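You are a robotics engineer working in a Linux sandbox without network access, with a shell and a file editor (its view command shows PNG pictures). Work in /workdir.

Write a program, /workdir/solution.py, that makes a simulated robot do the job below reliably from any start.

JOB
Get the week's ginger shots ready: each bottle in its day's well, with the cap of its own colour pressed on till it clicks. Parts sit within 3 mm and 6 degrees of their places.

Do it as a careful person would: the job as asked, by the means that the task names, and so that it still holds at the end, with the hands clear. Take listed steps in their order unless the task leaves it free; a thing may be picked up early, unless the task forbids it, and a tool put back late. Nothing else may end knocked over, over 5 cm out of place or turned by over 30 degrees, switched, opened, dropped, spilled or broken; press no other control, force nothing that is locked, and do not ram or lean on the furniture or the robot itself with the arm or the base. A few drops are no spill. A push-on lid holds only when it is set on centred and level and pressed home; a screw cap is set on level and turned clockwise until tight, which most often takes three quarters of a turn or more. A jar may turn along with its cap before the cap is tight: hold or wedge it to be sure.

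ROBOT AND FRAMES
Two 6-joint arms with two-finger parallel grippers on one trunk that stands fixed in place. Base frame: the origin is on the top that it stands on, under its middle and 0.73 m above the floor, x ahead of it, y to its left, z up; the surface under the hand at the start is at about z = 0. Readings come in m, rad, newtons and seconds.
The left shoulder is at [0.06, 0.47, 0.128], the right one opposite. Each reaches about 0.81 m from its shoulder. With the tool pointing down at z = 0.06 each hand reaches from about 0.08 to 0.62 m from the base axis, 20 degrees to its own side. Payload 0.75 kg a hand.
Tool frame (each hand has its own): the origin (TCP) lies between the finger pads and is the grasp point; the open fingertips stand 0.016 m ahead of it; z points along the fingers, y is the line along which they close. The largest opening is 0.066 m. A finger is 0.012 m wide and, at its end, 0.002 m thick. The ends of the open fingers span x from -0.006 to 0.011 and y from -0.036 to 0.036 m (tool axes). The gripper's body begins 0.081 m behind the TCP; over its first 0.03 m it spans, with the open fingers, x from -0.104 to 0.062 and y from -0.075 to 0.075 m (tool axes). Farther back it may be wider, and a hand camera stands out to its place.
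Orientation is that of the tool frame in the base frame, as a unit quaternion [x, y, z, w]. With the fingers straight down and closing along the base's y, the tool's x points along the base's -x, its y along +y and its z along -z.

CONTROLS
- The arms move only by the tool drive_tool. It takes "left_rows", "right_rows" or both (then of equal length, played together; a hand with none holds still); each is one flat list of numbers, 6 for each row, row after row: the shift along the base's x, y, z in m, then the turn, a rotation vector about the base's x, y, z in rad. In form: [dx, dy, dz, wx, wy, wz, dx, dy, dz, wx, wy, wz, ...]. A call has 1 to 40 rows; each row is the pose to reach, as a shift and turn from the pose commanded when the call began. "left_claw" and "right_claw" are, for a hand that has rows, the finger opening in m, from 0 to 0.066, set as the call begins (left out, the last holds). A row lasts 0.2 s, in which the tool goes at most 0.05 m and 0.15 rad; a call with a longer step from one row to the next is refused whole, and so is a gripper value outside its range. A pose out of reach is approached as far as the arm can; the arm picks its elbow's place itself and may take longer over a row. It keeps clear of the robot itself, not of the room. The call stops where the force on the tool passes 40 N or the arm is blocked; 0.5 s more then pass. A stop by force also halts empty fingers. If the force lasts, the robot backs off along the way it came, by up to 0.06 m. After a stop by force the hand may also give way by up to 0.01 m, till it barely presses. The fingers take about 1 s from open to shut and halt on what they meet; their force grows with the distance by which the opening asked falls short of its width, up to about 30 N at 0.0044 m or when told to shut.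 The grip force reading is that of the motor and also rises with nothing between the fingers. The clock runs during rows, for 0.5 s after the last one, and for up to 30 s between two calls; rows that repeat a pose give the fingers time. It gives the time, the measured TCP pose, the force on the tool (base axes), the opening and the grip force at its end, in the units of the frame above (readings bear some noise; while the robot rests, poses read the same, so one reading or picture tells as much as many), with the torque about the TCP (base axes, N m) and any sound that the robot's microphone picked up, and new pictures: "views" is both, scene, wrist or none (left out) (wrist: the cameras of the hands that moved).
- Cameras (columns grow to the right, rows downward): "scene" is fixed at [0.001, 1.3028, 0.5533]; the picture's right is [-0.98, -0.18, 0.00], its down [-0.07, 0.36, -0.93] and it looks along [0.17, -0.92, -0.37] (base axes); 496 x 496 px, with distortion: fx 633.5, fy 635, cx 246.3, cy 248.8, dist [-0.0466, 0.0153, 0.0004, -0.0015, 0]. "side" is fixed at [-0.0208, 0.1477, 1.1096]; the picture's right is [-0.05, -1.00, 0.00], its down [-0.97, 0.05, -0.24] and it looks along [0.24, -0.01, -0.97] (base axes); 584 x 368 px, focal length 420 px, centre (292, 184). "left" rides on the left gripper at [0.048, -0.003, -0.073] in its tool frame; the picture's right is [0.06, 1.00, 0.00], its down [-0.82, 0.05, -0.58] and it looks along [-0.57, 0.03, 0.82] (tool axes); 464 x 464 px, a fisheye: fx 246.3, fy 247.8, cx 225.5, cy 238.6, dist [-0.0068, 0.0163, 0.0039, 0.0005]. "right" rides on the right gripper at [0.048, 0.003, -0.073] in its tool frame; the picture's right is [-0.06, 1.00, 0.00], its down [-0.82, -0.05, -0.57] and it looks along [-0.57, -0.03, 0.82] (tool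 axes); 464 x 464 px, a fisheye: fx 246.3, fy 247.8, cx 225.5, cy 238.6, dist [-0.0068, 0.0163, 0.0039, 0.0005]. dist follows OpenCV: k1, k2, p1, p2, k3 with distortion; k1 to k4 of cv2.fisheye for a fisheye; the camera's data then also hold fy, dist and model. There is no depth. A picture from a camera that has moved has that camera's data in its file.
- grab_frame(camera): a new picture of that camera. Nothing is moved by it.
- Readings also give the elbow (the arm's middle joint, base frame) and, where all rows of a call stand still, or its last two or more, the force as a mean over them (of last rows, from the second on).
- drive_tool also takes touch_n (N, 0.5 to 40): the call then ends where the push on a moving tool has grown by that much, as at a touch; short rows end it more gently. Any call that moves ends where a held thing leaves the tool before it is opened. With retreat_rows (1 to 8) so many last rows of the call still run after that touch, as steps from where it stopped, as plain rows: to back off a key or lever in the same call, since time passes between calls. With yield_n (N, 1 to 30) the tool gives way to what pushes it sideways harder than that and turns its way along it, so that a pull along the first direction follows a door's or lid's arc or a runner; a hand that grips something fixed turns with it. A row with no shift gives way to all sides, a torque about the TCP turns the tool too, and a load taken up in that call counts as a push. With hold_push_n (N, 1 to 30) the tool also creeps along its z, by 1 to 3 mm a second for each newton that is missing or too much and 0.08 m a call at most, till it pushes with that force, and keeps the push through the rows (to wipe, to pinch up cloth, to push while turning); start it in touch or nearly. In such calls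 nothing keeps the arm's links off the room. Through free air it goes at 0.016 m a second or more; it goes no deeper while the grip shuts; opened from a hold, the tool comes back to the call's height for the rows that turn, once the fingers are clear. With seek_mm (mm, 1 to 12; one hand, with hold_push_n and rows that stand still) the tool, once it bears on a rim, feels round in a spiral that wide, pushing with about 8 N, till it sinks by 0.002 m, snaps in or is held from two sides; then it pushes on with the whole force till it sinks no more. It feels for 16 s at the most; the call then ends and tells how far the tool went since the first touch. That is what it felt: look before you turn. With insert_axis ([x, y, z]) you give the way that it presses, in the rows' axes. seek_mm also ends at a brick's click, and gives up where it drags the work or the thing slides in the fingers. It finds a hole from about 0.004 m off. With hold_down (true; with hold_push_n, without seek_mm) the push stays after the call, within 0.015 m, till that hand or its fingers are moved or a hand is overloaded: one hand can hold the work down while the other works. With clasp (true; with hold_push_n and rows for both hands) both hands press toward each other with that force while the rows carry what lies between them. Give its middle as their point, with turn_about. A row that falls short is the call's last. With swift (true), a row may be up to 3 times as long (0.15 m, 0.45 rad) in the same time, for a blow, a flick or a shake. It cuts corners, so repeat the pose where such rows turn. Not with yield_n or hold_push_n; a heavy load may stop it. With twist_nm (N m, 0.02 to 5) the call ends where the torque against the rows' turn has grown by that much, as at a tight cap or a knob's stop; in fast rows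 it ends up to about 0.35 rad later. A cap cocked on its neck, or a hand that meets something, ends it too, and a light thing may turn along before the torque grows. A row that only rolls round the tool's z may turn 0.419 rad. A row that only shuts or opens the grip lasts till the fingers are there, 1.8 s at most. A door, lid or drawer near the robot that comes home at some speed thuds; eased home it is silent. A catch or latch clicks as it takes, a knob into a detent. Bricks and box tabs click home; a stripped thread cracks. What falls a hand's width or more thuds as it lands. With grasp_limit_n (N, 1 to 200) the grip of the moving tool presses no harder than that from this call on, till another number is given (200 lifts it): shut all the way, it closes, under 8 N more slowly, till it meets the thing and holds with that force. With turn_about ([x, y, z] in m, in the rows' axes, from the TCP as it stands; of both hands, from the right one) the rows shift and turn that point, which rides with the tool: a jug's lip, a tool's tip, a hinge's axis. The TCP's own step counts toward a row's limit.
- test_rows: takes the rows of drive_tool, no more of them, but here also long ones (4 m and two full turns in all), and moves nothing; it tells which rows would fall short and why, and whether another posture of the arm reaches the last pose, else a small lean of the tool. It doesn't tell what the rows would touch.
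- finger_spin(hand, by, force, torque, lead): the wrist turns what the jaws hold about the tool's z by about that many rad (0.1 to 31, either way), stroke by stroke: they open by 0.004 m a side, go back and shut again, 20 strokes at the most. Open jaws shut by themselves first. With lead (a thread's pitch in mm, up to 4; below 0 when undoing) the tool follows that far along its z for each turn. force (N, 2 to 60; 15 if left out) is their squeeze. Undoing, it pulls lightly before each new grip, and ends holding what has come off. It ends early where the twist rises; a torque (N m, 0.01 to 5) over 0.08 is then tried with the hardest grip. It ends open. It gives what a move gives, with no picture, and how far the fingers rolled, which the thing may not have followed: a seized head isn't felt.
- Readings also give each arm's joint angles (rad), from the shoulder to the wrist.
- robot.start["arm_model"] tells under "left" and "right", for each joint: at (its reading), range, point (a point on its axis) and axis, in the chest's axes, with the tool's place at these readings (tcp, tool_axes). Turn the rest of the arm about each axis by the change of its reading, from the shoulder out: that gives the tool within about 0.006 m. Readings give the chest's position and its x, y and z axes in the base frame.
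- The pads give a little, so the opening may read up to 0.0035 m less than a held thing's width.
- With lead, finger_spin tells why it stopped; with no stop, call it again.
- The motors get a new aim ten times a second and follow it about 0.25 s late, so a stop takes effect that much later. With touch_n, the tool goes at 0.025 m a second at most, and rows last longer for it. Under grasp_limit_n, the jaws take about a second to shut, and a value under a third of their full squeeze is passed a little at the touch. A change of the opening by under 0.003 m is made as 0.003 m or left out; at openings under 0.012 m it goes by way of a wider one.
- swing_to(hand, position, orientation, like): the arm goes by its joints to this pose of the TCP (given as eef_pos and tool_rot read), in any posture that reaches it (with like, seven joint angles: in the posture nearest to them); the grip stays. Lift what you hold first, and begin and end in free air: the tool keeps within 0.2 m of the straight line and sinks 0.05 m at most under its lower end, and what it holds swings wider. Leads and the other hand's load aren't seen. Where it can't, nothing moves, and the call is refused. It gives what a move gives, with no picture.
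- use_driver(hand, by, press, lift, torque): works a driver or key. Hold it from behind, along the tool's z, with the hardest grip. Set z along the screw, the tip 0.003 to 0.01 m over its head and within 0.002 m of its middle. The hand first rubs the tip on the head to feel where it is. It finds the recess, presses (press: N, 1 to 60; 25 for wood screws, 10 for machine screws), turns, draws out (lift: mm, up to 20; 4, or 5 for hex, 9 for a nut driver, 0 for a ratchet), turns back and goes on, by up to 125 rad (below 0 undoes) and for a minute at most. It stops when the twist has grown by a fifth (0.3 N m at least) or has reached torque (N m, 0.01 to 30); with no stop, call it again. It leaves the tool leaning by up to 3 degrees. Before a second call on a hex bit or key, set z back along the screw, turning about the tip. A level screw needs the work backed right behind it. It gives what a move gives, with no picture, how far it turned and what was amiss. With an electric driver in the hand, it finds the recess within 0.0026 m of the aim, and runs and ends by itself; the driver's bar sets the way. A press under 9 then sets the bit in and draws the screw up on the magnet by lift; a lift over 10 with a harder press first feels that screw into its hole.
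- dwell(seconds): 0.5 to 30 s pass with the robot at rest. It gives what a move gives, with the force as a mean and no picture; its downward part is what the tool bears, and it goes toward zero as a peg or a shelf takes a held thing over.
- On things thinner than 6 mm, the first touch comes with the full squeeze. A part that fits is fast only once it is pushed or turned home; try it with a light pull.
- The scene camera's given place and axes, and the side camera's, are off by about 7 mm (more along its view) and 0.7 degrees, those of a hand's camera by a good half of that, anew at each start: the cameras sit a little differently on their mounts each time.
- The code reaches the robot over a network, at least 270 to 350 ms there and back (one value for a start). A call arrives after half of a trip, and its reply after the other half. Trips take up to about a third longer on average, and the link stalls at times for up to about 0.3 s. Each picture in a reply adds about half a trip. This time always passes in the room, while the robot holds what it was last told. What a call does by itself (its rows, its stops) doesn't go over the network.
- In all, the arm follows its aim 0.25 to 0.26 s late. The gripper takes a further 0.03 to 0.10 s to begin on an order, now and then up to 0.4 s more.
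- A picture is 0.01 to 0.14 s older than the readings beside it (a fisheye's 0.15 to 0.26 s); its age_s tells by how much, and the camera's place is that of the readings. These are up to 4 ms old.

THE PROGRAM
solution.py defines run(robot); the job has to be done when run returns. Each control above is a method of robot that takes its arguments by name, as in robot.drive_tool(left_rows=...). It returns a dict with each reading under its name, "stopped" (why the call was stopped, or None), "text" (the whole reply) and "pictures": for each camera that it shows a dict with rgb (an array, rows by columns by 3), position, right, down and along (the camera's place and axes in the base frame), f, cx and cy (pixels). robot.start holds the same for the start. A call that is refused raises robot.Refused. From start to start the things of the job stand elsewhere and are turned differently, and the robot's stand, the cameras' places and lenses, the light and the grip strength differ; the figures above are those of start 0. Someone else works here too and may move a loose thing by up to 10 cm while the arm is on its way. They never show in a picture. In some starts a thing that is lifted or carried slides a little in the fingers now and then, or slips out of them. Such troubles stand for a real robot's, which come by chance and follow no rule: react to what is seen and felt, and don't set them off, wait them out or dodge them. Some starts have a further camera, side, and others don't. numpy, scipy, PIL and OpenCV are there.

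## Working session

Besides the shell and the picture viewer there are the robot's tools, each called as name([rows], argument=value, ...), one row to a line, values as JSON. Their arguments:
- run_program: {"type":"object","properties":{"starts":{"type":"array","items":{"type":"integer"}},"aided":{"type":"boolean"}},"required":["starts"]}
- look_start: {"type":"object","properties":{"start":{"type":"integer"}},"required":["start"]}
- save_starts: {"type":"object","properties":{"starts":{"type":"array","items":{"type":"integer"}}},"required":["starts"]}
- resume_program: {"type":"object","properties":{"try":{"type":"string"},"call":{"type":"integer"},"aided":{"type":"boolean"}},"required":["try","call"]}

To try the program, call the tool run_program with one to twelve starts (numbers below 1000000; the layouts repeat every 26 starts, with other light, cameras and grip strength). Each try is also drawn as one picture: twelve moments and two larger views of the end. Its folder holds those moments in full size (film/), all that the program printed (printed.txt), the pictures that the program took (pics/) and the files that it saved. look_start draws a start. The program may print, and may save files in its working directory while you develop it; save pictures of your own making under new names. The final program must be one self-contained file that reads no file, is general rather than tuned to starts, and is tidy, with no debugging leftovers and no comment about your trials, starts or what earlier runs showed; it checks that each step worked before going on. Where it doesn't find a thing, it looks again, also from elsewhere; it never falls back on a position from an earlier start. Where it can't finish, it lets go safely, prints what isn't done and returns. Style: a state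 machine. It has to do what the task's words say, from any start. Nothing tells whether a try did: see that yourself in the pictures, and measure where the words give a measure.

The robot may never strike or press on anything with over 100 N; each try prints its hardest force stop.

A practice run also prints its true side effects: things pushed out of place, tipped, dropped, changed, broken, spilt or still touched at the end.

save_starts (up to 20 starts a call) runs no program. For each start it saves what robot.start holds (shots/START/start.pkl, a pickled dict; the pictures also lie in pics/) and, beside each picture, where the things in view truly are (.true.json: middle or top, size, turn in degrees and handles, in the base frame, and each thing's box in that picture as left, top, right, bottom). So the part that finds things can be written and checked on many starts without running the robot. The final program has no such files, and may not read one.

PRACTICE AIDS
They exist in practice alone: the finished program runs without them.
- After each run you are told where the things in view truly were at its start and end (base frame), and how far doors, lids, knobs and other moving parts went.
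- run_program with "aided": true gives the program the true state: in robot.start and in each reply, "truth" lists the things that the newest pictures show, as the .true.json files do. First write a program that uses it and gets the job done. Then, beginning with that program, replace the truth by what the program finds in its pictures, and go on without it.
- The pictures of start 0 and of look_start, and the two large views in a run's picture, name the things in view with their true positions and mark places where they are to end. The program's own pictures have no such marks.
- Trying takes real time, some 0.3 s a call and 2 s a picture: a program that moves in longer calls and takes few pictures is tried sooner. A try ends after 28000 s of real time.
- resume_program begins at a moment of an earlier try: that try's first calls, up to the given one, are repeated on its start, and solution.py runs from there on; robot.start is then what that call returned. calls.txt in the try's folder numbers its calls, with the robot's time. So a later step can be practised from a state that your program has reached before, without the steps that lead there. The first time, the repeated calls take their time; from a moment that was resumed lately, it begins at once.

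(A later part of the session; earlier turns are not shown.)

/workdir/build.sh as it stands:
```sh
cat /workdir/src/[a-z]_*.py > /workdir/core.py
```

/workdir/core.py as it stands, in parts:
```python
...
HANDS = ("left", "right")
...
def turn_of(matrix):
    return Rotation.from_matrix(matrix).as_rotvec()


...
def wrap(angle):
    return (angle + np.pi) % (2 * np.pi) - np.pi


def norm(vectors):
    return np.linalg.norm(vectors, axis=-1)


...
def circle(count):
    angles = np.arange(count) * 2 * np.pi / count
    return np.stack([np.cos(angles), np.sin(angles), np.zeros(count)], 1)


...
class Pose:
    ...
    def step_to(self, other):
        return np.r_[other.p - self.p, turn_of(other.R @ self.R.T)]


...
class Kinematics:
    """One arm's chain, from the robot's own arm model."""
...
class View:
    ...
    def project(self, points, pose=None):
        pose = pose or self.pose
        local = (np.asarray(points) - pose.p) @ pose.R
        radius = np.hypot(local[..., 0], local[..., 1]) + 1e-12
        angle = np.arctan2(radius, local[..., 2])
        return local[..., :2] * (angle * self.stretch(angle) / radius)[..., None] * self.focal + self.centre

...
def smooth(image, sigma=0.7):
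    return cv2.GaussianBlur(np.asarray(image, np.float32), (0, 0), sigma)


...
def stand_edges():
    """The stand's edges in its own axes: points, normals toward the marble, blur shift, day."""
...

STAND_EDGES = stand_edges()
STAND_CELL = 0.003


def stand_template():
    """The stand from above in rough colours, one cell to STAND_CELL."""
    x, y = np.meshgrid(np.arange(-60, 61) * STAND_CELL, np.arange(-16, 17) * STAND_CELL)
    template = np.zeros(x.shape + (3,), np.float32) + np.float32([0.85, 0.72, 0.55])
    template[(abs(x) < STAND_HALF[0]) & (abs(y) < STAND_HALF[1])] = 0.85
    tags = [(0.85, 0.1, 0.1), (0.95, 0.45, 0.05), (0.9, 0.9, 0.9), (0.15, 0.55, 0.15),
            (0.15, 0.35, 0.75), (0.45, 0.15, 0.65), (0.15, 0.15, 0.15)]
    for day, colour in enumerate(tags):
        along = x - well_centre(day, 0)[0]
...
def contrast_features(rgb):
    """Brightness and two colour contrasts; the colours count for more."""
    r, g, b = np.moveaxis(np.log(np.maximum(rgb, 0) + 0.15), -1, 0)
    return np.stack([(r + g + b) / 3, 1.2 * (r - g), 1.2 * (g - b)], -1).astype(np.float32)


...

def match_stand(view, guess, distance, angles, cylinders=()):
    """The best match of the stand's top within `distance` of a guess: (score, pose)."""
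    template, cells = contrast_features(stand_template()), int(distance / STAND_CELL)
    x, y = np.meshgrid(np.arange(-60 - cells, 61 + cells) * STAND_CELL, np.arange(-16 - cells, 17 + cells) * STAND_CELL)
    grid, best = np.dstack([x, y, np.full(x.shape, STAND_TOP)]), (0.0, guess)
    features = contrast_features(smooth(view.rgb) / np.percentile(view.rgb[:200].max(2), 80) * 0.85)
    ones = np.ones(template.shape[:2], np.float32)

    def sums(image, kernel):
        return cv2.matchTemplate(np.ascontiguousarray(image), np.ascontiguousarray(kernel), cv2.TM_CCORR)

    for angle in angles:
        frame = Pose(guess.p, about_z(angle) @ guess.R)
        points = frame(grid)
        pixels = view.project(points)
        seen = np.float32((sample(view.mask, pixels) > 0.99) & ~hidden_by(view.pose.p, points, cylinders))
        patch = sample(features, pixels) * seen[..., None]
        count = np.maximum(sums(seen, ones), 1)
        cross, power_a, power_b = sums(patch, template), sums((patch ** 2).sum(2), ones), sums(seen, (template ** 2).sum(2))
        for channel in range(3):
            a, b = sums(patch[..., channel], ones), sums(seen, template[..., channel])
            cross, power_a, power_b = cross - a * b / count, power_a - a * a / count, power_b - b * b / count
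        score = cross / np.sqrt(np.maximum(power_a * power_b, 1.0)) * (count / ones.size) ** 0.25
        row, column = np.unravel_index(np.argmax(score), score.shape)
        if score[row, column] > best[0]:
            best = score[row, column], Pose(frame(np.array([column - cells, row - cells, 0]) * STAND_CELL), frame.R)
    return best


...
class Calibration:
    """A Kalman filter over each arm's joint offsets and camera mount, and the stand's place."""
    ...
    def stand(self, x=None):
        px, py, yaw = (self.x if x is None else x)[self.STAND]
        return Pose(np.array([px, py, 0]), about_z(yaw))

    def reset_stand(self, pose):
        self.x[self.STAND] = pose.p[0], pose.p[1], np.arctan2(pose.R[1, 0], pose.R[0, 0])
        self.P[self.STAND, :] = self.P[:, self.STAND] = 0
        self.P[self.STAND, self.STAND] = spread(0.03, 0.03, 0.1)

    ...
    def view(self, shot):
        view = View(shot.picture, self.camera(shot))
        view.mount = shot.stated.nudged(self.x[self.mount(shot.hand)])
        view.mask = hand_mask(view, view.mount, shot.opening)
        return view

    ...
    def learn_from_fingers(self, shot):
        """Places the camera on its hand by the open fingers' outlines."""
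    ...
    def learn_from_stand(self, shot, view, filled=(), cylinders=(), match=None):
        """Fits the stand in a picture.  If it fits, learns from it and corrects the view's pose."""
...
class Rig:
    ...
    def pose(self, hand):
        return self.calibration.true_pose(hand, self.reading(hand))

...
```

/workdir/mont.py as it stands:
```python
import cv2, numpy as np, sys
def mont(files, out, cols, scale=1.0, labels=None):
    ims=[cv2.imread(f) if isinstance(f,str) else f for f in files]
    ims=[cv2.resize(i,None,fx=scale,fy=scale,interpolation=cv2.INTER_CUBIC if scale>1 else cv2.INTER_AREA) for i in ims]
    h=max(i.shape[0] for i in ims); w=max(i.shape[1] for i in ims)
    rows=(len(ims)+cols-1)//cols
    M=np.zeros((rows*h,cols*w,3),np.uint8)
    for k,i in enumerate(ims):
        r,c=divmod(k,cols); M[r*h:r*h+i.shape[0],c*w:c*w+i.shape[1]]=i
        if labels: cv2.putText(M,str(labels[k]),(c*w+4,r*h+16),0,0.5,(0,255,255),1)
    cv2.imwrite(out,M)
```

View /workdir/v/a.png

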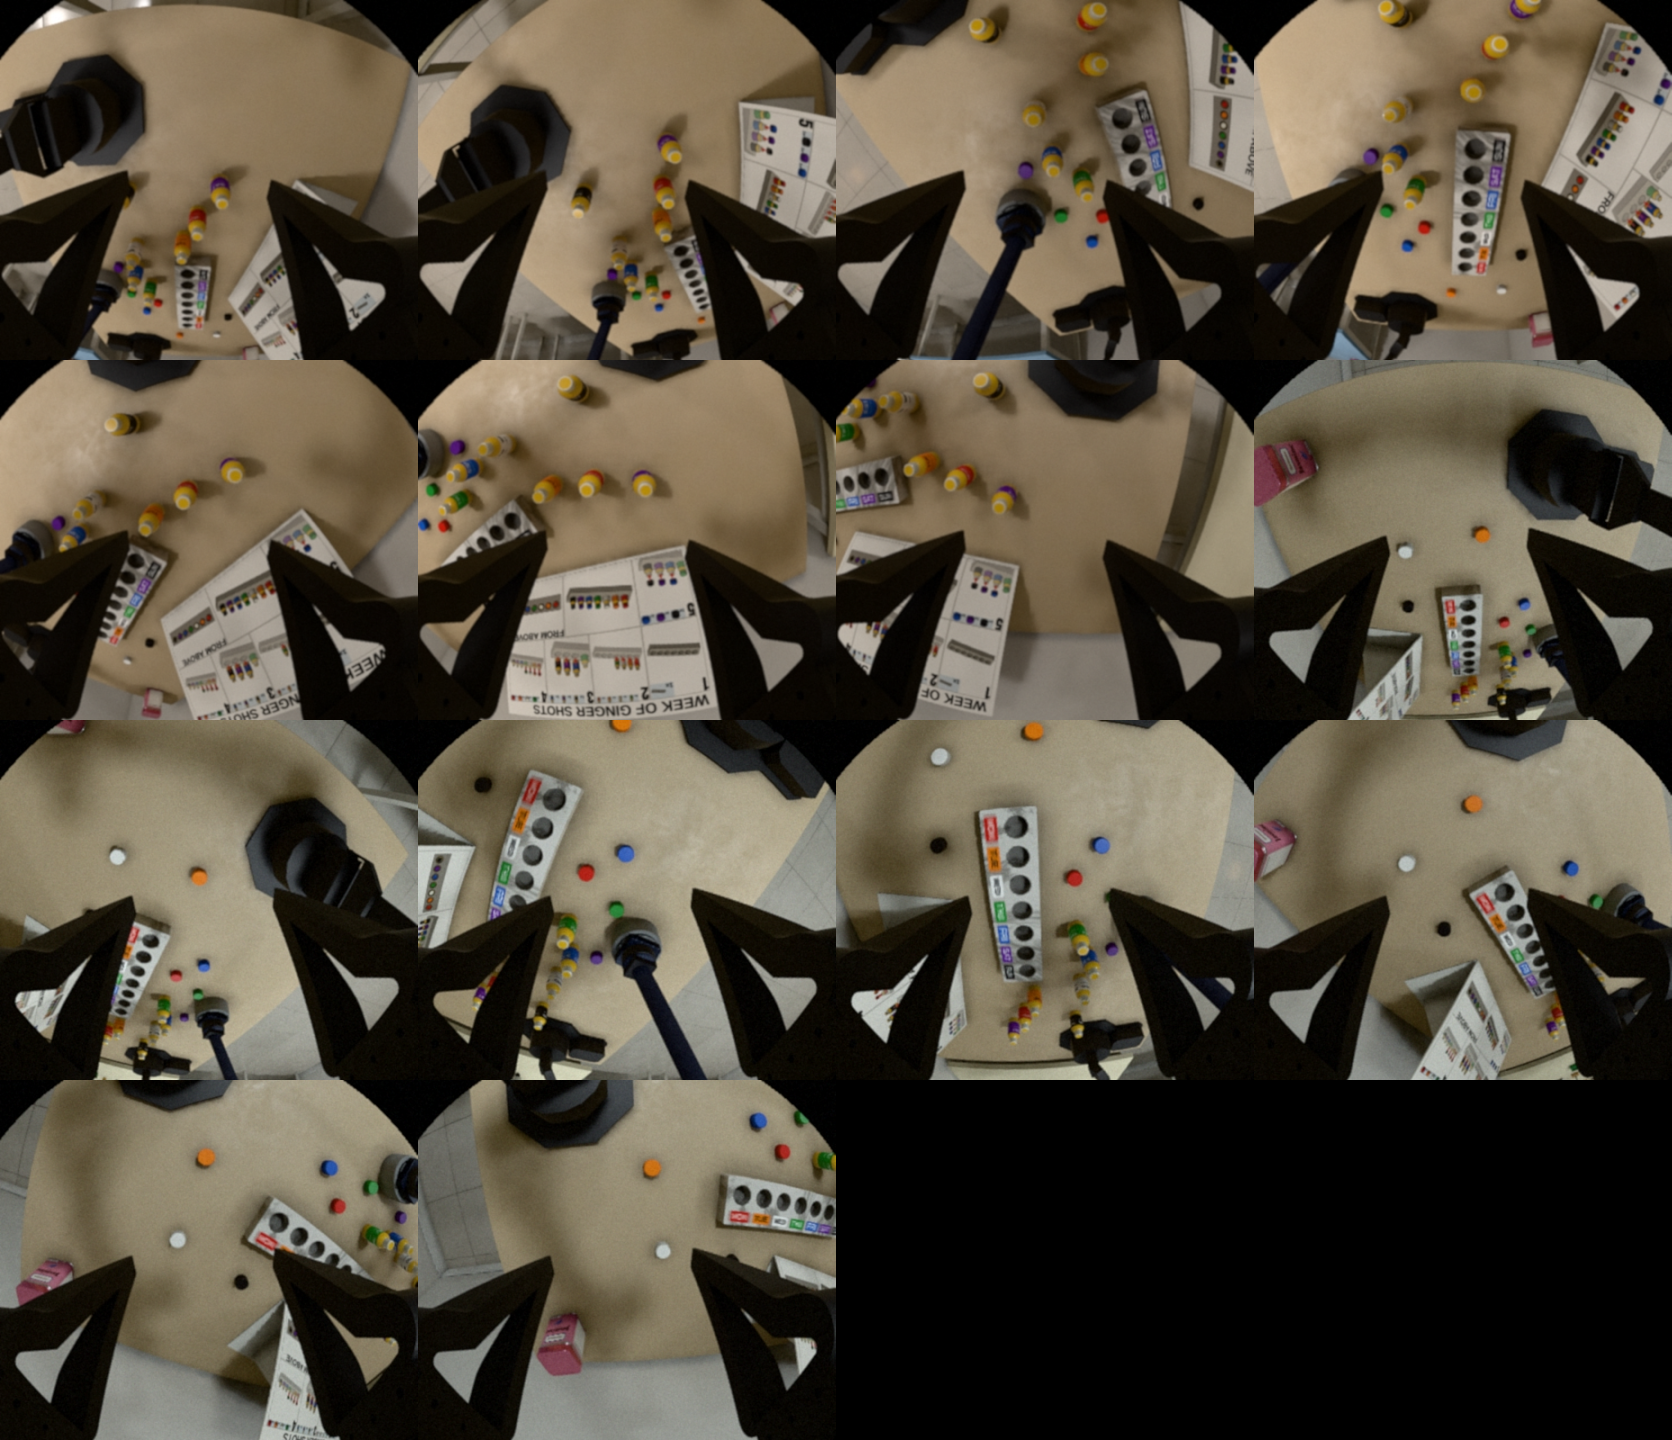

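```bash
cd /workdir; python - <<'EOF'
import re
s=open('src/b_cal.py').read()
s=s.replace('''STAND_EDGES = stand_edges()
STAND_CELL = 0.003


def stand_template():
    """The stand from above in rough colours, one cell to STAND_CELL."""
    x, y = np.meshgrid(np.arange(-60, 61) * STAND_CELL, np.arange(-16, 17) * STAND_CELL)
''','''STAND_EDGES = stand_edges()


def stand_grid(cell, margin=0):
    long, wide = round(0.18 / cell) + margin, round(0.048 / cell) + margin
    return np.meshgrid(np.arange(-long, long + 1) * cell, np.arange(-wide, wide + 1) * cell)


def stand_template(cell):
    """The stand from above in rough colours."""
    x, y = stand_grid(cell)
''')
s=s.replace('''def match_stand(view, guess, distance, angles, cylinders=()):''','''def match_stand(view, guess, distance, angles, cylinders=(), cell=0.003):''')
s=s.replace('''    template, cells = contrast_features(stand_template()), int(distance / STAND_CELL)
    x, y = np.meshgrid(np.arange(-60 - cells, 61 + cells) * STAND_CELL, np.arange(-16 - cells, 17 + cells) * STAND_CELL)
''','''    template, cells = contrast_features(stand_template(cell)), int(distance / cell)
    x, y = stand_grid(cell, cells)
''')
s=s.replace("0]) * STAND_CELL), frame.R)","0]) * cell), frame.R)")
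s=s.replace("features = contrast_features(smooth(view.rgb) /","features = contrast_features(smooth(view.rgb, cell / 0.004) /")
open('src/b_cal.py','w').write(s)
EOF
sh build.sh
cat > t4.py <<'EOF'
import pickle,time,sys,glob
from core import *
np.set_printoptions(precision=1,suppress=True,linewidth=170)
def load(d):
    st,shots,T=pickle.load(open(d+'/survey.pkl','rb'))
    arms={h:Kinematics(st['arm_model'][h],np.array(st['chest position'])) for h in HANDS}
    return st,[s for s,r in shots],T,Calibration(arms)
if __name__=='__main__':
  for d in sys.argv[1:]:
    st,shots,T,cal=load(d); t=time.time()
    m=T['marble shot stand']
    print(d,[int(cal.learn_from_fingers(s)) for s in shots],time.time()-t)
    for s in shots:
        v=cal.view(s); sc,p=match_stand(v,Pose(np.array([.2,0,0]),np.eye(3)),.3,np.radians(np.arange(0,360,8)),cell=.006)
        print(s.hand,round(sc,2),(p.p-m['centre'])[:2]*1e3,round(np.degrees(wrap(np.arctan2(p.R[1,0],p.R[0,0])-np.radians(m['yaw'])))),np.median(v.rgb[v.mask>0],0))
    print(time.time()-t)
EOF
python t4.py runs/007_start0 runs/007_start1
```

```text
runs/007_start0 [1, 1, 1, 1, 1, 1, 1, 1, 1, 1, 1, 1, 1, 1] 0.7954638004302979
left 0.51 [22.  29.3] 2 [136. 118.  94.]
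left 0.59 [24.9 17.7] 2 [152. 133. 109.]
left 0.72 [19.1 16.2] 2 [137. 121. 100.]
left 0.68 [13.3 14.8] 2 [139. 123. 103.]
left 0.59 [19.1 16.2] 2 [137. 120.  99.]
left 0.43 [-394.3  -67. ] -94 [145. 128. 104.]
left 0.55 [17.6 22.1] 2 [144. 127. 103.]
right 0.65 [10.4  1.7] 2 [148. 126. 103.]
right 0.48 [  17.5 -153.7] -22 [161. 137. 113.]
right 0.62 [ 0.2 -7. ] 2 [191. 168. 140.]
right 0.61 [ 6.  -5.6] 2 [174. 149. 122.]
right 0.63 [ 6.  -5.6] 2 [171. 144. 117.]
right 0.42 [ 44.7 -44.2] 170 [166. 141. 116.]
right 0.66 [ 0.2 -7. ] 2 [143. 121. 101.]
3.9855756759643555
runs/007_start1 [1, 1, 1, 1, 1, 1, 1, 1, 1, 1, 1, 1, 1, 1] 0.8354535102844238
left 0.51 [10.7  2.5] 6 [133. 114.  86.]
left 0.59 [ 15.1 -39.2] 6 [143. 123.  94.]
left 0.49 [ 5.3 23.9] -2 [126. 109.  84.]
left 0.49 [ 5.3 23.9] -2 [142. 123.  99.]
left 0.52 [-23.   15.1] -178 [133. 115.  88.]
left 0.52 [15.4 15.1] 6 [144. 124.  95.]
left 0.45 [-1.1 12.1] -2 [124. 108.  82.]
right 0.59 [  4.1 -12.1] -2 [121. 113.  90.]
right 0.63 [10.3 -6.3] -2 [140. 131. 107.]
right 0.7 [4.7 5.9] -2 [150. 145. 124.]
right 0.67 [ 4.5 -0.1] -2 [140. 130. 107.]
right 0.61 [ 4.5 -0.1] -2 [133. 123. 101.]
right 0.54 [12.2 47.7] -2 [134. 125. 103.]
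right 0.65 [ 4.3 -6.1] -2 [132. 123. 101.]
4.0505900382995605
```

```bash
cd /workdir; cat > t5.py <<'EOF'
from t4 import *
from mont import mont
def yaw_of(R): return np.arctan2(R[1,0],R[0,0])
def calib(d,verbose=True):
    st,shots,T,cal=load(d)
    for s in shots: cal.learn_from_fingers(s)
    M=[match_stand(cal.view(s),Pose(np.array([.2,0,0]),np.eye(3)),.3,np.radians(np.arange(0,360,8)),cell=.006) for s in shots]
    sup=[sum(s2**2*(norm(p.p-q.p)<.04 and norm(turn_of(p.R@q.R.T))<.2) for s2,q in M)+s1 for s1,p in M]
    cal.reset_stand(M[int(np.argmax(sup))][1])
    out=[]
    for s in sorted(shots,key=lambda s:norm(s.read.p-cal.stand().p)):
        v=cal.view(s); dist=norm((v.pose.p-cal.stand().p)[:2])
        if dist>.45: continue
        sc,p=match_stand(v,cal.stand(),.04,np.radians(np.arange(-8,9,2)))
        p0=v.pose
        ok=sc>.4 and cal.learn_from_stand(s,v,match=p)
        out.append(f"{s.hand[0]} d{dist:.2f} s{sc:.2f} {int(ok)} {getattr(v,'fit',None)} {norm(p0.step_to(v.pose)[:3])*1e3:.1f}")
    m=T['marble shot stand']
    if verbose: print(d,(cal.stand().p-m['centre'])[:2]*1e3,round(np.degrees(wrap(yaw_of(cal.stand().R)-np.radians(m['yaw']))),1)); print(' | '.join(out).replace('np.int64',''))
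    return st,shots,T,cal
if __name__=='__main__':
  for d in sys.argv[1:]:
    st,shots,T,cal=calib(d)
    ims=[]
    for s in shots:
        v=cal.view(s); im=cv2.resize(v.rgb[:,:,::-1],None,fx=2,fy=2)
        for n,t in T.items():
            if 'bottle' in n:
                z,r=(.018,.0135) if 'cap' in n else (.081,.01)
                for p in v.project(circle(16)*r+[*t['centre'][:2],z]): cv2.circle(im,(int(p[0]*2+.5),int(p[1]*2+.5)),1,(255,255,0),-1)
        ims.append(im[:640])
    mont([ims[i] for i in (2,5,10,12)],'v/a.png',2,.8)
EOF
python t5.py runs/007_start1 runs/007_start0
```

```text
runs/007_start1 [ 1.9 -1.1] -0.9
r d0.18 s0.71 1 ((297), (304)) 4.4 | r d0.20 s0.74 1 ((180), (187)) 1.1 | l d0.27 s0.62 1 ((293), (304)) 4.5 | l d0.28 s0.61 1 ((156), (159)) 2.9 | r d0.31 s0.58 1 ((108), (110)) 0.8 | r d0.32 s0.67 1 ((222), (233)) 0.3 | r d0.36 s0.70 1 ((226), (233)) 0.5 | l d0.41 s0.60 1 ((197), (204)) 2.2 | l d0.40 s0.62 1 ((78), (79)) 0.4 | r d0.43 s0.71 1 ((178), (180)) 0.8 | l d0.45 s0.55 1 ((143), (144)) 0.5
runs/007_start0 [ 1.3 -3.1] -0.3
l d0.18 s0.75 1 ((262), (273)) 4.7 | l d0.22 s0.78 1 ((257), (269)) 4.2 | l d0.31 s0.74 1 ((291), (304)) 2.3 | l d0.30 s0.48 1 ((68), (69)) 0.2 | r d0.29 s0.71 1 ((245), (249)) 3.0 | r d0.30 s0.71 1 ((132), (140)) 0.8 | l d0.36 s0.71 1 ((270), (276)) 0.8 | l d0.42 s0.66 1 ((77), (77)) 0.3 | r d0.43 s0.75 1 ((242), (262)) 1.8 | r d0.41 s0.30 0 None 0.0
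```

View /workdir/v/a.png

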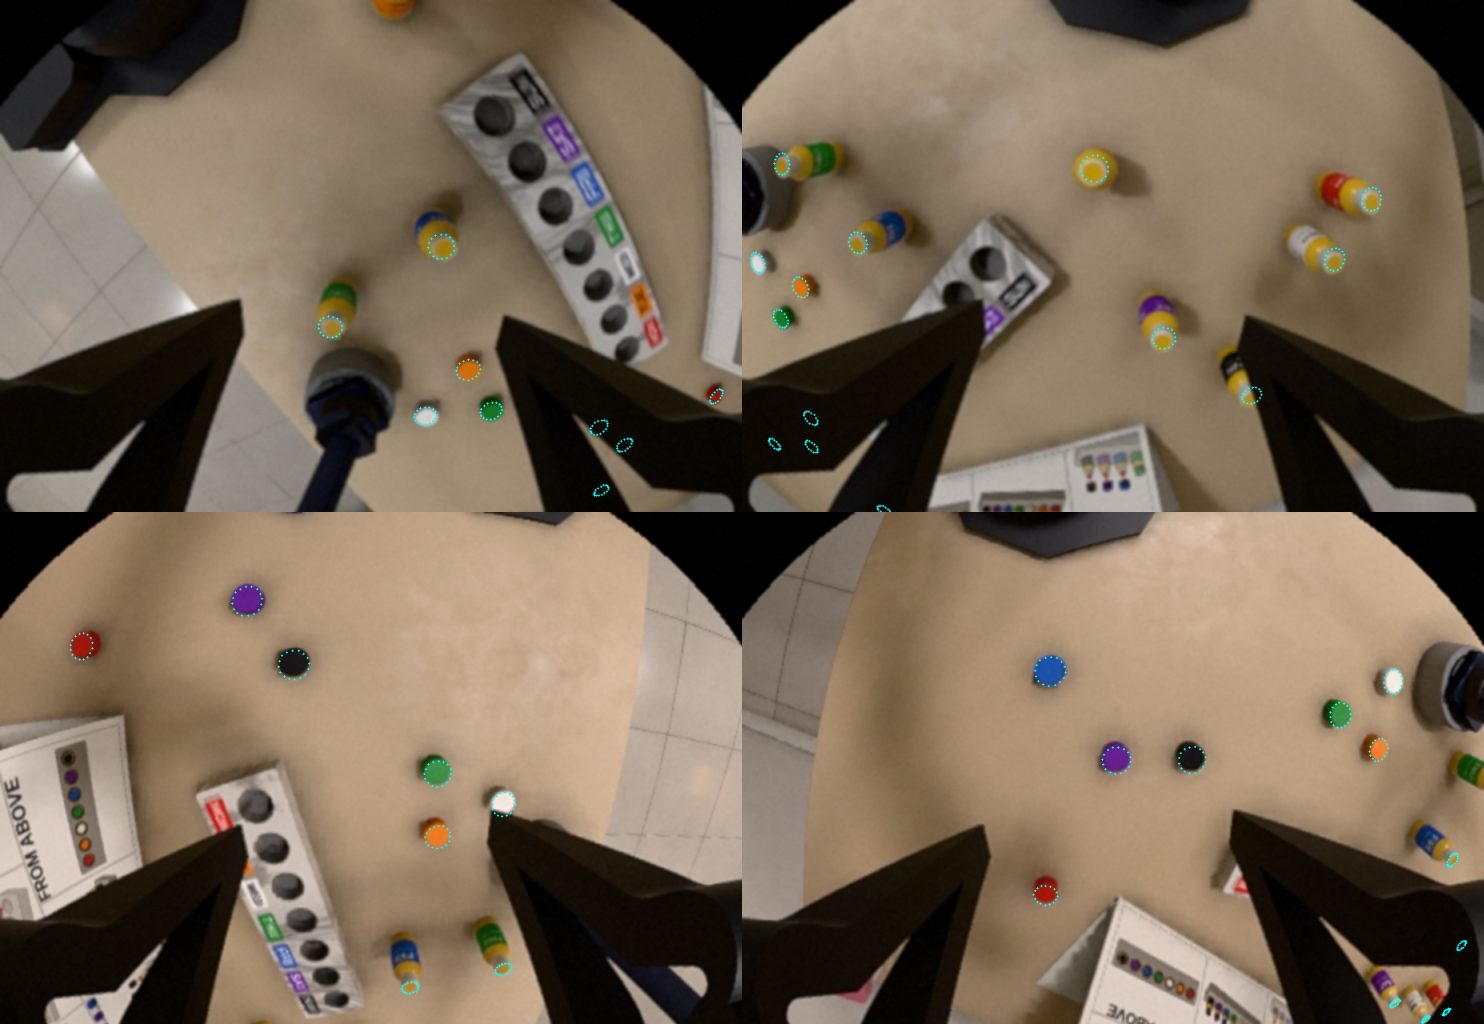

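run_program(starts=[3,5,8,10,14,17,23,24,25], aided=true)

```text
start 3: the program ran to its end; ended at 63 s after 32 calls; force stops 0; side effects: none; picture: runs/008_start3/film.png
truly, at the start (base frame, m): marble shot stand middle [0.105, -0.178, 0.018], turned 176.0 degrees; red shot bottle middle [0.1, 0.298, 0.041], turned 47.0 degrees; orange shot bottle middle [0.238, 0.166, 0.041], turned 40.0 degrees; white shot bottle middle [0.235, 0.256, 0.041], turned -75.0 degrees; green shot bottle middle [0.076, 0.109, 0.041], turned 124.0 degrees; blue shot bottle middle [0.18, 0.34, 0.041], turned 8.0 degrees; purple shot bottle middle [0.219, -0.046, 0.041], turned -63.0 degrees; black shot bottle middle [0.004, 0.135, 0.041], turned -86.0 degrees; red bottle cap middle [-0.055, -0.286, 0.009], turned 54.0 degrees; orange bottle cap middle [0.093, -0.298, 0.009], turned 33.0 degrees; white bottle cap middle [0.321, -0.264, 0.009], turned 25.0 degrees; green bottle cap middle [0.039, -0.074, 0.009], turned 154.0 degrees; blue bottle cap middle [0.181, 0.149, 0.009], turned 104.0 degrees; purple bottle cap middle [0.288, -0.347, 0.009], turned 38.0 degrees; black bottle cap middle [0.232, -0.291, 0.009], turned -128.0 degrees; leaflet middle [0.459, 0.021, 0.133], turned -94.0 degrees
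truly, at the end (base frame, m): marble shot stand middle [0.105, -0.178, 0.018], turned 176.0 degrees; red shot bottle middle [0.1, 0.298, 0.041], turned 47.0 degrees; orange shot bottle middle [0.238, 0.166, 0.041], turned 40.0 degrees; white shot bottle middle [0.235, 0.256, 0.041], turned -75.0 degrees; green shot bottle middle [0.076, 0.109, 0.041], turned 124.0 degrees; blue shot bottle middle [0.18, 0.34, 0.041], turned 8.0 degrees; purple shot bottle middle [0.219, -0.046, 0.041], turned -63.0 degrees; black shot bottle middle [0.004, 0.135, 0.041], turned -86.0 degrees; red bottle cap middle [-0.055, -0.286, 0.009], turned 54.0 degrees; orange bottle cap middle [0.093, -0.298, 0.009], turned 33.0 degrees; white bottle cap middle [0.321, -0.264, 0.009], turned 25.0 degrees; green bottle cap middle [0.039, -0.074, 0.009], turned 154.0 degrees; blue bottle cap middle [0.181, 0.149, 0.009], turned 104.0 degrees; purple bottle cap middle [0.288, -0.347, 0.009], turned 38.0 degrees; black bottle cap middle [0.232, -0.291, 0.009], turned -128.0 degrees; lid middle [0.49, -0.53, 0.107], turned -78.0 degrees

start 5: the program ran to its end; ended at 59 s after 32 calls; force stops 0; side effects: none; picture: runs/008_start5/film.png
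truly, at the start (base frame, m): marble shot stand middle [0.226, 0.105, 0.018], turned -1.0 degrees; red shot bottle middle [0.232, 0.533, 0.041], turned -111.0 degrees; orange shot bottle middle [0.266, 0.202, 0.041], turned -158.0 degrees; white shot bottle middle [0.308, 0.328, 0.041], turned -94.0 degrees; green shot bottle middle [0.166, 0.349, 0.041], turned -179.0 degrees; blue shot bottle middle [0.158, 0.261, 0.041], turned 22.0 degrees; purple shot bottle middle [0.347, 0.262, 0.041], turned 20.0 degrees; black shot bottle middle [0.183, 0.423, 0.041], turned -179.0 degrees; red bottle cap middle [0.084, -0.23, 0.009], turned 49.0 degrees; orange bottle cap middle [0.145, -0.165, 0.009], turned -16.0 degrees; white bottle cap middle [0.2, 0.02, 0.009], turned -92.0 degrees; green bottle cap middle [0.305, -0.096, 0.009], turned -150.0 degrees; blue bottle cap middle [0.333, -0.375, 0.009], turned 20.0 degrees; purple bottle cap middle [0.431, -0.234, 0.009], turned -107.0 degrees; black bottle cap middle [0.248, 0.009, 0.009], turned -77.0 degrees; lid middle [0.59, -0.48, 0.107], turned -78.0 degrees
truly, at the end (base frame, m): marble shot stand middle [0.226, 0.105, 0.018], turned -1.0 degrees; red shot bottle middle [0.232, 0.533, 0.041], turned -111.0 degrees; orange shot bottle middle [0.266, 0.202, 0.041], turned -158.0 degrees; white shot bottle middle [0.308, 0.328, 0.041], turned -94.0 degrees; green shot bottle middle [0.166, 0.349, 0.041], turned -179.0 degrees; blue shot bottle middle [0.158, 0.261, 0.041], turned 22.0 degrees; purple shot bottle middle [0.347, 0.262, 0.041], turned 20.0 degrees; black shot bottle middle [0.183, 0.423, 0.041], turned -179.0 degrees; red bottle cap middle [0.084, -0.23, 0.009], turned 49.0 degrees; orange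 bottle cap middle [0.145, -0.165, 0.009], turned -16.0 degrees; white bottle cap middle [0.2, 0.02, 0.009], turned -92.0 degrees; green bottle cap middle [0.305, -0.096, 0.009], turned -150.0 degrees; blue bottle cap middle [0.333, -0.375, 0.009], turned 20.0 degrees; purple bottle cap middle [0.431, -0.234, 0.009], turned -107.0 degrees; black bottle cap middle [0.248, 0.009, 0.009], turned -77.0 degrees; lid middle [0.59, -0.48, 0.107], turned -78.0 degrees

start 8: the program ran to its end; ended at 62 s after 32 calls; force stops 0; side effects: none; picture: runs/008_start8/film.png
truly, at the start (base frame, m): marble shot stand middle [0.261, -0.056, 0.018], turned -123.0 degrees; red shot bottle middle [0.151, -0.335, 0.041], turned -30.0 degrees; orange shot bottle middle [0.335, -0.306, 0.041], turned 155.0 degrees; white shot bottle middle [0.084, 0.023, 0.041], turned 81.0 degrees; green shot bottle middle [0.02, -0.131, 0.041], turned -74.0 degrees; blue shot bottle middle [0.021, -0.242, 0.041], turned 134.0 degrees; purple shot bottle middle [0.166, -0.265, 0.041], turned 105.0 degrees; black shot bottle middle [0.253, -0.339, 0.041], turned 24.0 degrees; red bottle cap middle [0.131, 0.214, 0.009], turned -81.0 degrees; orange bottle cap middle [0.239, 0.42, 0.009], turned 51.0 degrees; white bottle cap middle [0.21, 0.152, 0.009], turned -51.0 degrees; green bottle cap middle [0.114, 0.348, 0.009], turned 0.0 degrees; blue bottle cap middle [0.015, 0.095, 0.009], turned 108.0 degrees; purple bottle cap middle [0.059, 0.275, 0.009], turned 20.0 degrees; black bottle cap middle [0.128, 0.304, 0.009], turned 180.0 degrees
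truly, at the end (base frame, m): marble shot stand middle [0.261, -0.056, 0.018], turned -123.0 degrees; red shot bottle middle [0.151, -0.335, 0.041], turned -30.0 degrees; orange shot bottle middle [0.335, -0.306, 0.041], turned 155.0 degrees; white shot bottle middle [0.084, 0.023, 0.041], turned 81.0 degrees; green shot bottle middle [0.02, -0.131, 0.041], turned -74.0 degrees; blue shot bottle middle [0.021, -0.242, 0.041], turned 134.0 degrees; purple shot bottle middle [0.166, -0.265, 0.041], turned 105.0 degrees; black shot bottle middle [0.253, -0.339, 0.041], turned 24.0 degrees; red bottle cap middle [0.131, 0.214, 0.009], turned -81.0 degrees; orange bottle cap middle [0.239, 0.42, 0.009], turned 51.0 degrees; white bottle cap middle [0.21, 0.152, 0.009], turned -51.0 degrees; green bottle cap middle [0.114, 0.348, 0.009], turned 0.0 degrees; blue bottle cap middle [0.015, 0.095, 0.009], turned 108.0 degrees; purple bottle cap middle [0.059, 0.275, 0.009], turned 20.0 degrees; black bottle cap middle [0.128, 0.304, 0.009], turned 180.0 degrees

start 10: the program ran to its end; ended at 62 s after 32 calls; force stops 0; side effects: none; picture: runs/008_start10/film.png
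truly, at the start (base frame, m): marble shot stand middle [0.169, 0.082, 0.018], turned 86.0 degrees; red shot bottle middle [0.27, 0.415, 0.041], turned 43.0 degrees; orange shot bottle middle [0.267, 0.168, 0.041], turned -92.0 degrees; white shot bottle middle [0.353, 0.226, 0.041], turned 138.0 degrees; green shot bottle middle [0.45, 0.328, 0.041], turned 39.0 degrees; blue shot bottle middle [0.217, 0.321, 0.041], turned -94.0 degrees; purple shot bottle middle [0.029, 0.264, 0.041], turned -96.0 degrees; black shot bottle middle [0.43, 0.041, 0.041], turned 98.0 degrees; red bottle cap middle [0.353, -0.31, 0.009], turned 58.0 degrees; orange bottle cap middle [0.376, -0.15, 0.009], turned -173.0 degrees; white bottle cap middle [0.3, 0.09, 0.009], turned 146.0 degrees; green bottle cap middle [0.283, -0.175, 0.009], turned -61.0 degrees; blue bottle cap middle [0.269, -0.009, 0.009], turned -16.0 degrees; purple bottle cap middle [0.3, -0.278, 0.009], turned 33.0 degrees; black bottle cap middle [0.328, 0.009, 0.009], turned 53.0 degrees; leaflet middle [0.613, -0.007, 0.133], turned -77.0 degrees
truly, at the end (base frame, m): marble shot stand middle [0.169, 0.082, 0.018], turned 86.0 degrees; red shot bottle middle [0.27, 0.415, 0.041], turned 43.0 degrees; orange shot bottle middle [0.267, 0.168, 0.041], turned -92.0 degrees; white shot bottle middle [0.353, 0.226, 0.041], turned 138.0 degrees; green shot bottle middle [0.45, 0.328, 0.041], turned 39.0 degrees; blue shot bottle middle [0.217, 0.321, 0.041], turned -94.0 degrees; purple shot bottle middle [0.029, 0.264, 0.041], turned -96.0 degrees; black shot bottle middle [0.43, 0.041, 0.041], turned 98.0 degrees; red bottle cap middle [0.353, -0.31, 0.009], turned 58.0 degrees; orange bottle cap middle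 [0.376, -0.15, 0.009], turned -173.0 degrees; white bottle cap middle [0.3, 0.09, 0.009], turned 146.0 degrees; green bottle cap middle [0.283, -0.175, 0.009], turned -61.0 degrees; blue bottle cap middle [0.269, -0.009, 0.009], turned -16.0 degrees; purple bottle cap middle [0.3, -0.278, 0.009], turned 33.0 degrees; black bottle cap middle [0.328, 0.009, 0.009], turned 53.0 degrees; lid middle [0.64, -0.48, 0.107], turned -78.0 degrees

start 14: the program ran to its end; ended at 62 s after 32 calls; force stops 0; side effects: none; picture: runs/008_start14/film.png
truly, at the start (base frame, m): marble shot stand middle [0.097, -0.192, 0.018], turned 180.0 degrees; red shot bottle middle [0.22, -0.105, 0.041], turned -16.0 degrees; orange shot bottle middle [0.258, -0.007, 0.041], turned 101.0 degrees; white shot bottle middle [0.148, 0.221, 0.041], turned -103.0 degrees; green shot bottle middle [0.18, 0.329, 0.041], turned 140.0 degrees; blue shot bottle middle [0.211, 0.061, 0.041], turned 82.0 degrees; purple shot bottle middle [0.331, 0.302, 0.041], turned -157.0 degrees; black shot bottle middle [0.275, 0.119, 0.041], turned 163.0 degrees; red bottle cap middle [0.064, -0.343, 0.009], turned -40.0 degrees; orange bottle cap middle [0.307, -0.354, 0.009], turned -152.0 degrees; white bottle cap middle [0.373, -0.245, 0.009], turned 155.0 degrees; green bottle cap middle [0.374, -0.152, 0.009], turned -70.0 degrees; blue bottle cap middle [0.474, -0.297, 0.009], turned -86.0 degrees; purple bottle cap middle [0.378, -0.297, 0.009], turned -84.0 degrees; black bottle cap middle [0.174, -0.305, 0.009], turned 139.0 degrees; leaflet middle [0.589, 0.066, 0.133], turned -88.0 degrees
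truly, at the end (base frame, m): marble shot stand middle [0.097, -0.192, 0.018], turned 180.0 degrees; red shot bottle middle [0.22, -0.105, 0.041], turned -16.0 degrees; orange shot bottle middle [0.258, -0.007, 0.041], turned 101.0 degrees; white shot bottle middle [0.148, 0.221, 0.041], turned -103.0 degrees; green shot bottle middle [0.18, 0.329, 0.041], turned 140.0 degrees; blue shot bottle middle [0.211, 0.061, 0.041], turned 82.0 degrees; purple shot bottle middle [0.331, 0.302, 0.041], turned -157.0 degrees; black shot bottle middle [0.275, 0.119, 0.041], turned 163.0 degrees; red bottle cap middle [0.064, -0.343, 0.009], turned -40.0 degrees; orange bottle cap middle [0.307, -0.354, 0.009], turned -152.0 degrees; white bottle cap middle [0.373, -0.245, 0.009], turned 155.0 degrees; green bottle cap middle [0.374, -0.152, 0.009], turned -70.0 degrees; blue bottle cap middle [0.474, -0.297, 0.009], turned -86.0 degrees; purple bottle cap middle [0.378, -0.297, 0.009], turned -84.0 degrees; black bottle cap middle [0.174, -0.305, 0.009], turned 139.0 degrees; lid middle [0.64, -0.58, 0.107], turned -78.0 degrees

start 17: the program ran to its end; ended at 63 s after 32 calls; force stops 0; side effects: none; picture: runs/008_start17/film.png
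truly, at the start (base frame, m): marble shot stand middle [0.297, -0.073, 0.018], turned 137.0 degrees; red shot bottle middle [0.18, 0.361, 0.041], turned 127.0 degrees; orange shot bottle middle [0.385, 0.328, 0.041], turned -88.0 degrees; white shot bottle middle [0.334, 0.139, 0.041], turned 80.0 degrees; green shot bottle middle [0.429, 0.21, 0.041], turned -161.0 degrees; blue shot bottle middle [0.302, 0.424, 0.041], turned -74.0 degrees; purple shot bottle middle [0.142, 0.293, 0.041], turned -51.0 degrees; black shot bottle middle [0.256, 0.274, 0.041], turned 13.0 degrees; red bottle cap middle [0.196, -0.272, 0.009], turned -179.0 degrees; orange bottle cap middle [0.368, -0.389, 0.009], turned 53.0 degrees; white bottle cap middle [0.285, -0.43, 0.009], turned 177.0 degrees; green bottle cap middle [0.427, -0.283, 0.009], turned -7.0 degrees; blue bottle cap middle [0.217, -0.392, 0.009], turned 2.0 degrees; purple bottle cap middle [0.305, -0.258, 0.009], turned 124.0 degrees; black bottle cap middle [0.158, -0.342, 0.009], turned -99.0 degrees; leaflet middle [0.598, 0.03, 0.133], turned -95.0 degrees
truly, at the end (base frame, m): marble shot stand middle [0.297, -0.073, 0.018], turned 137.0 degrees; red shot bottle middle [0.18, 0.361, 0.041], turned 127.0 degrees; orange shot bottle middle [0.385, 0.328, 0.041], turned -88.0 degrees; white shot bottle middle [0.334, 0.139, 0.041], turned 80.0 degrees; green shot bottle middle [0.429, 0.21, 0.041], turned -161.0 degrees; blue shot bottle middle [0.302, 0.424, 0.041], turned -74.0 degrees; purple shot bottle middle [0.142, 0.293, 0.041], turned -51.0 degrees; black shot bottle middle [0.256, 0.274, 0.041], turned 13.0 degrees; red bottle cap middle [0.196, -0.272, 0.009], turned -179.0 degrees; orange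 bottle cap middle [0.368, -0.389, 0.009], turned 53.0 degrees; white bottle cap middle [0.285, -0.43, 0.009], turned 177.0 degrees; green bottle cap middle [0.427, -0.283, 0.009], turned -7.0 degrees; blue bottle cap middle [0.217, -0.392, 0.009], turned 2.0 degrees; purple bottle cap middle [0.305, -0.258, 0.009], turned 124.0 degrees; black bottle cap middle [0.158, -0.342, 0.009], turned -99.0 degrees; lid middle [0.64, -0.58, 0.107], turned -78.0 degrees

start 23: the program ran to its end; ended at 60 s after 32 calls; force stops 0; side effects: none; picture: runs/008_start23/film.png
truly, at the start (base frame, m): marble shot stand middle [0.145, 0.115, 0.018], turned -102.0 degrees; red shot bottle middle [0.308, 0.419, 0.041], turned -153.0 degrees; orange shot bottle middle [0.407, 0.145, 0.041], turned -106.0 degrees; white shot bottle middle [0.293, 0.491, 0.041], turned -69.0 degrees; green shot bottle middle [0.147, 0.356, 0.041], turned -105.0 degrees; blue shot bottle middle [0.375, 0.353, 0.041], turned 25.0 degrees; purple shot bottle middle [0.215, 0.391, 0.041], turned -55.0 degrees; black shot bottle middle [0.334, 0.014, 0.041], turned -174.0 degrees; red bottle cap middle [0.289, -0.384, 0.009], turned 79.0 degrees; orange bottle cap middle [0.281, -0.157, 0.009], turned -114.0 degrees; white bottle cap middle [0.258, 0.128, 0.009], turned 31.0 degrees; green bottle cap middle [0.444, 0.036, 0.009], turned -164.0 degrees; blue bottle cap middle [0.278, -0.298, 0.009], turned 163.0 degrees; purple bottle cap middle [0.292, -0.211, 0.009], turned 67.0 degrees; black bottle cap middle [0.35, -0.137, 0.009], turned -68.0 degrees; lid middle [0.64, -0.48, 0.107], turned -78.0 degrees
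truly, at the end (base frame, m): marble shot stand middle [0.145, 0.115, 0.018], turned -102.0 degrees; red shot bottle middle [0.308, 0.419, 0.041], turned -153.0 degrees; orange shot bottle middle [0.407, 0.145, 0.041], turned -106.0 degrees; white shot bottle middle [0.293, 0.491, 0.041], turned -69.0 degrees; green shot bottle middle [0.147, 0.356, 0.041], turned -105.0 degrees; blue shot bottle middle [0.375, 0.353, 0.041], turned 25.0 degrees; purple shot bottle middle [0.215, 0.391, 0.041], turned -55.0 degrees; black shot bottle middle [0.334, 0.014, 0.041], turned -174.0 degrees; red bottle cap middle [0.289, -0.384, 0.009], turned 79.0 degrees; orange bottle cap middle [0.281, -0.157, 0.009], turned -114.0 degrees; white bottle cap middle [0.258, 0.128, 0.009], turned 31.0 degrees; green bottle cap middle [0.444, 0.036, 0.009], turned -164.0 degrees; blue bottle cap middle [0.278, -0.298, 0.009], turned 163.0 degrees; purple bottle cap middle [0.292, -0.211, 0.009], turned 67.0 degrees; black bottle cap middle [0.35, -0.137, 0.009], turned -68.0 degrees; lid middle [0.64, -0.48, 0.107], turned -78.0 degrees

start 24: the program ran to its end; ended at 60 s after 32 calls; force stops 0; side effects: none; picture: runs/008_start24/film.png
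truly, at the start (base frame, m): marble shot stand middle [0.329, -0.161, 0.018], turned 86.0 degrees; red shot bottle middle [0.438, 0.045, 0.041], turned -84.0 degrees; orange shot bottle middle [0.338, 0.246, 0.041], turned 84.0 degrees; white shot bottle middle [0.423, 0.265, 0.041], turned 84.0 degrees; green shot bottle middle [0.249, 0.1, 0.041], turned -101.0 degrees; blue shot bottle middle [0.365, 0.091, 0.041], turned 145.0 degrees; purple shot bottle middle [0.335, 0.351, 0.041], turned 177.0 degrees; black shot bottle middle [0.347, 0.448, 0.041], turned 136.0 degrees; red bottle cap middle [0.424, -0.344, 0.009], turned -159.0 degrees; orange bottle cap middle [0.338, -0.405, 0.009], turned -91.0 degrees; white bottle cap middle [0.435, -0.121, 0.009], turned -17.0 degrees; green bottle cap middle [0.133, -0.208, 0.009], turned 143.0 degrees; blue bottle cap middle [0.424, -0.266, 0.009], turned 63.0 degrees; purple bottle cap middle [0.118, -0.277, 0.009], turned 110.0 degrees; black bottle cap middle [0.087, -0.076, 0.009], turned 44.0 degrees; leaflet middle [0.582, -0.059, 0.133], turned -93.0 degrees
truly, at the end (base frame, m): marble shot stand middle [0.329, -0.161, 0.018], turned 86.0 degrees; red shot bottle middle [0.438, 0.045, 0.041], turned -84.0 degrees; orange shot bottle middle [0.338, 0.246, 0.041], turned 84.0 degrees; white shot bottle middle [0.423, 0.265, 0.041], turned 84.0 degrees; green shot bottle middle [0.249, 0.1, 0.041], turned -101.0 degrees; blue shot bottle middle [0.365, 0.091, 0.041], turned 145.0 degrees; purple shot bottle middle [0.335, 0.351, 0.041], turned 177.0 degrees; black shot bottle middle [0.347, 0.448, 0.041], turned 136.0 degrees; red bottle cap middle [0.424, -0.344, 0.009], turned -159.0 degrees;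 orange bottle cap middle [0.338, -0.405, 0.009], turned -91.0 degrees; white bottle cap middle [0.435, -0.121, 0.009], turned -17.0 degrees; green bottle cap middle [0.133, -0.208, 0.009], turned 143.0 degrees; blue bottle cap middle [0.424, -0.266, 0.009], turned 63.0 degrees; purple bottle cap middle [0.118, -0.277, 0.009], turned 110.0 degrees; black bottle cap middle [0.087, -0.076, 0.009], turned 44.0 degrees; lid middle [0.64, -0.58, 0.107], turned -78.0 degrees

start 25: the program ran to its end; ended at 61 s after 32 calls; force stops 0; side effects: none; picture: runs/008_start25/film.png
truly, at the start (base frame, m): marble shot stand middle [0.16, 0.002, 0.018], turned -89.0 degrees; red shot bottle middle [0.058, 0.211, 0.041], turned 72.0 degrees; orange shot bottle middle [0.379, 0.374, 0.041], turned 91.0 degrees; white shot bottle middle [0.319, -0.01, 0.041], turned -108.0 degrees; green shot bottle middle [0.234, 0.26, 0.041], turned -72.0 degrees; blue shot bottle middle [0.291, 0.133, 0.041], turned 4.0 degrees; purple shot bottle middle [0.269, 0.355, 0.041], turned 55.0 degrees; black shot bottle middle [0.261, -0.065, 0.041], turned 77.0 degrees; red bottle cap middle [0.319, -0.094, 0.009], turned 84.0 degrees; orange bottle cap middle [0.322, -0.244, 0.009], turned -121.0 degrees; white bottle cap middle [0.269, -0.15, 0.009], turned -115.0 degrees; green bottle cap middle [0.142, -0.294, 0.009], turned 67.0 degrees; blue bottle cap middle [0.218, -0.427, 0.009], turned -94.0 degrees; purple bottle cap middle [0.257, -0.249, 0.009], turned -48.0 degrees; black bottle cap middle [-0.029, -0.32, 0.009], turned 173.0 degrees; leaflet middle [0.484, 0.087, 0.133], turned -95.0 degrees
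truly, at the end (base frame, m): marble shot stand middle [0.16, 0.002, 0.018], turned -89.0 degrees; red shot bottle middle [0.058, 0.211, 0.041], turned 72.0 degrees; orange shot bottle middle [0.379, 0.374, 0.041], turned 91.0 degrees; white shot bottle middle [0.319, -0.01, 0.041], turned -108.0 degrees; green shot bottle middle [0.234, 0.26, 0.041], turned -72.0 degrees; blue shot bottle middle [0.291, 0.133, 0.041], turned 4.0 degrees; purple shot bottle middle [0.269, 0.355, 0.041], turned 55.0 degrees; black shot bottle middle [0.261, -0.065, 0.041], turned 77.0 degrees; red bottle cap middle [0.319, -0.094, 0.009], turned 84.0 degrees; orange bottle cap middle [0.322, -0.244, 0.009], turned -121.0 degrees; white bottle cap middle [0.269, -0.15, 0.009], turned -115.0 degrees; green bottle cap middle [0.142, -0.294, 0.009], turned 67.0 degrees; blue bottle cap middle [0.218, -0.427, 0.009], turned -94.0 degrees; purple bottle cap middle [0.257, -0.249, 0.009], turned -48.0 degrees; black bottle cap middle [-0.029, -0.32, 0.009], turned 173.0 degrees; lid middle [0.54, -0.53, 0.107], turned -78.0 degrees
```

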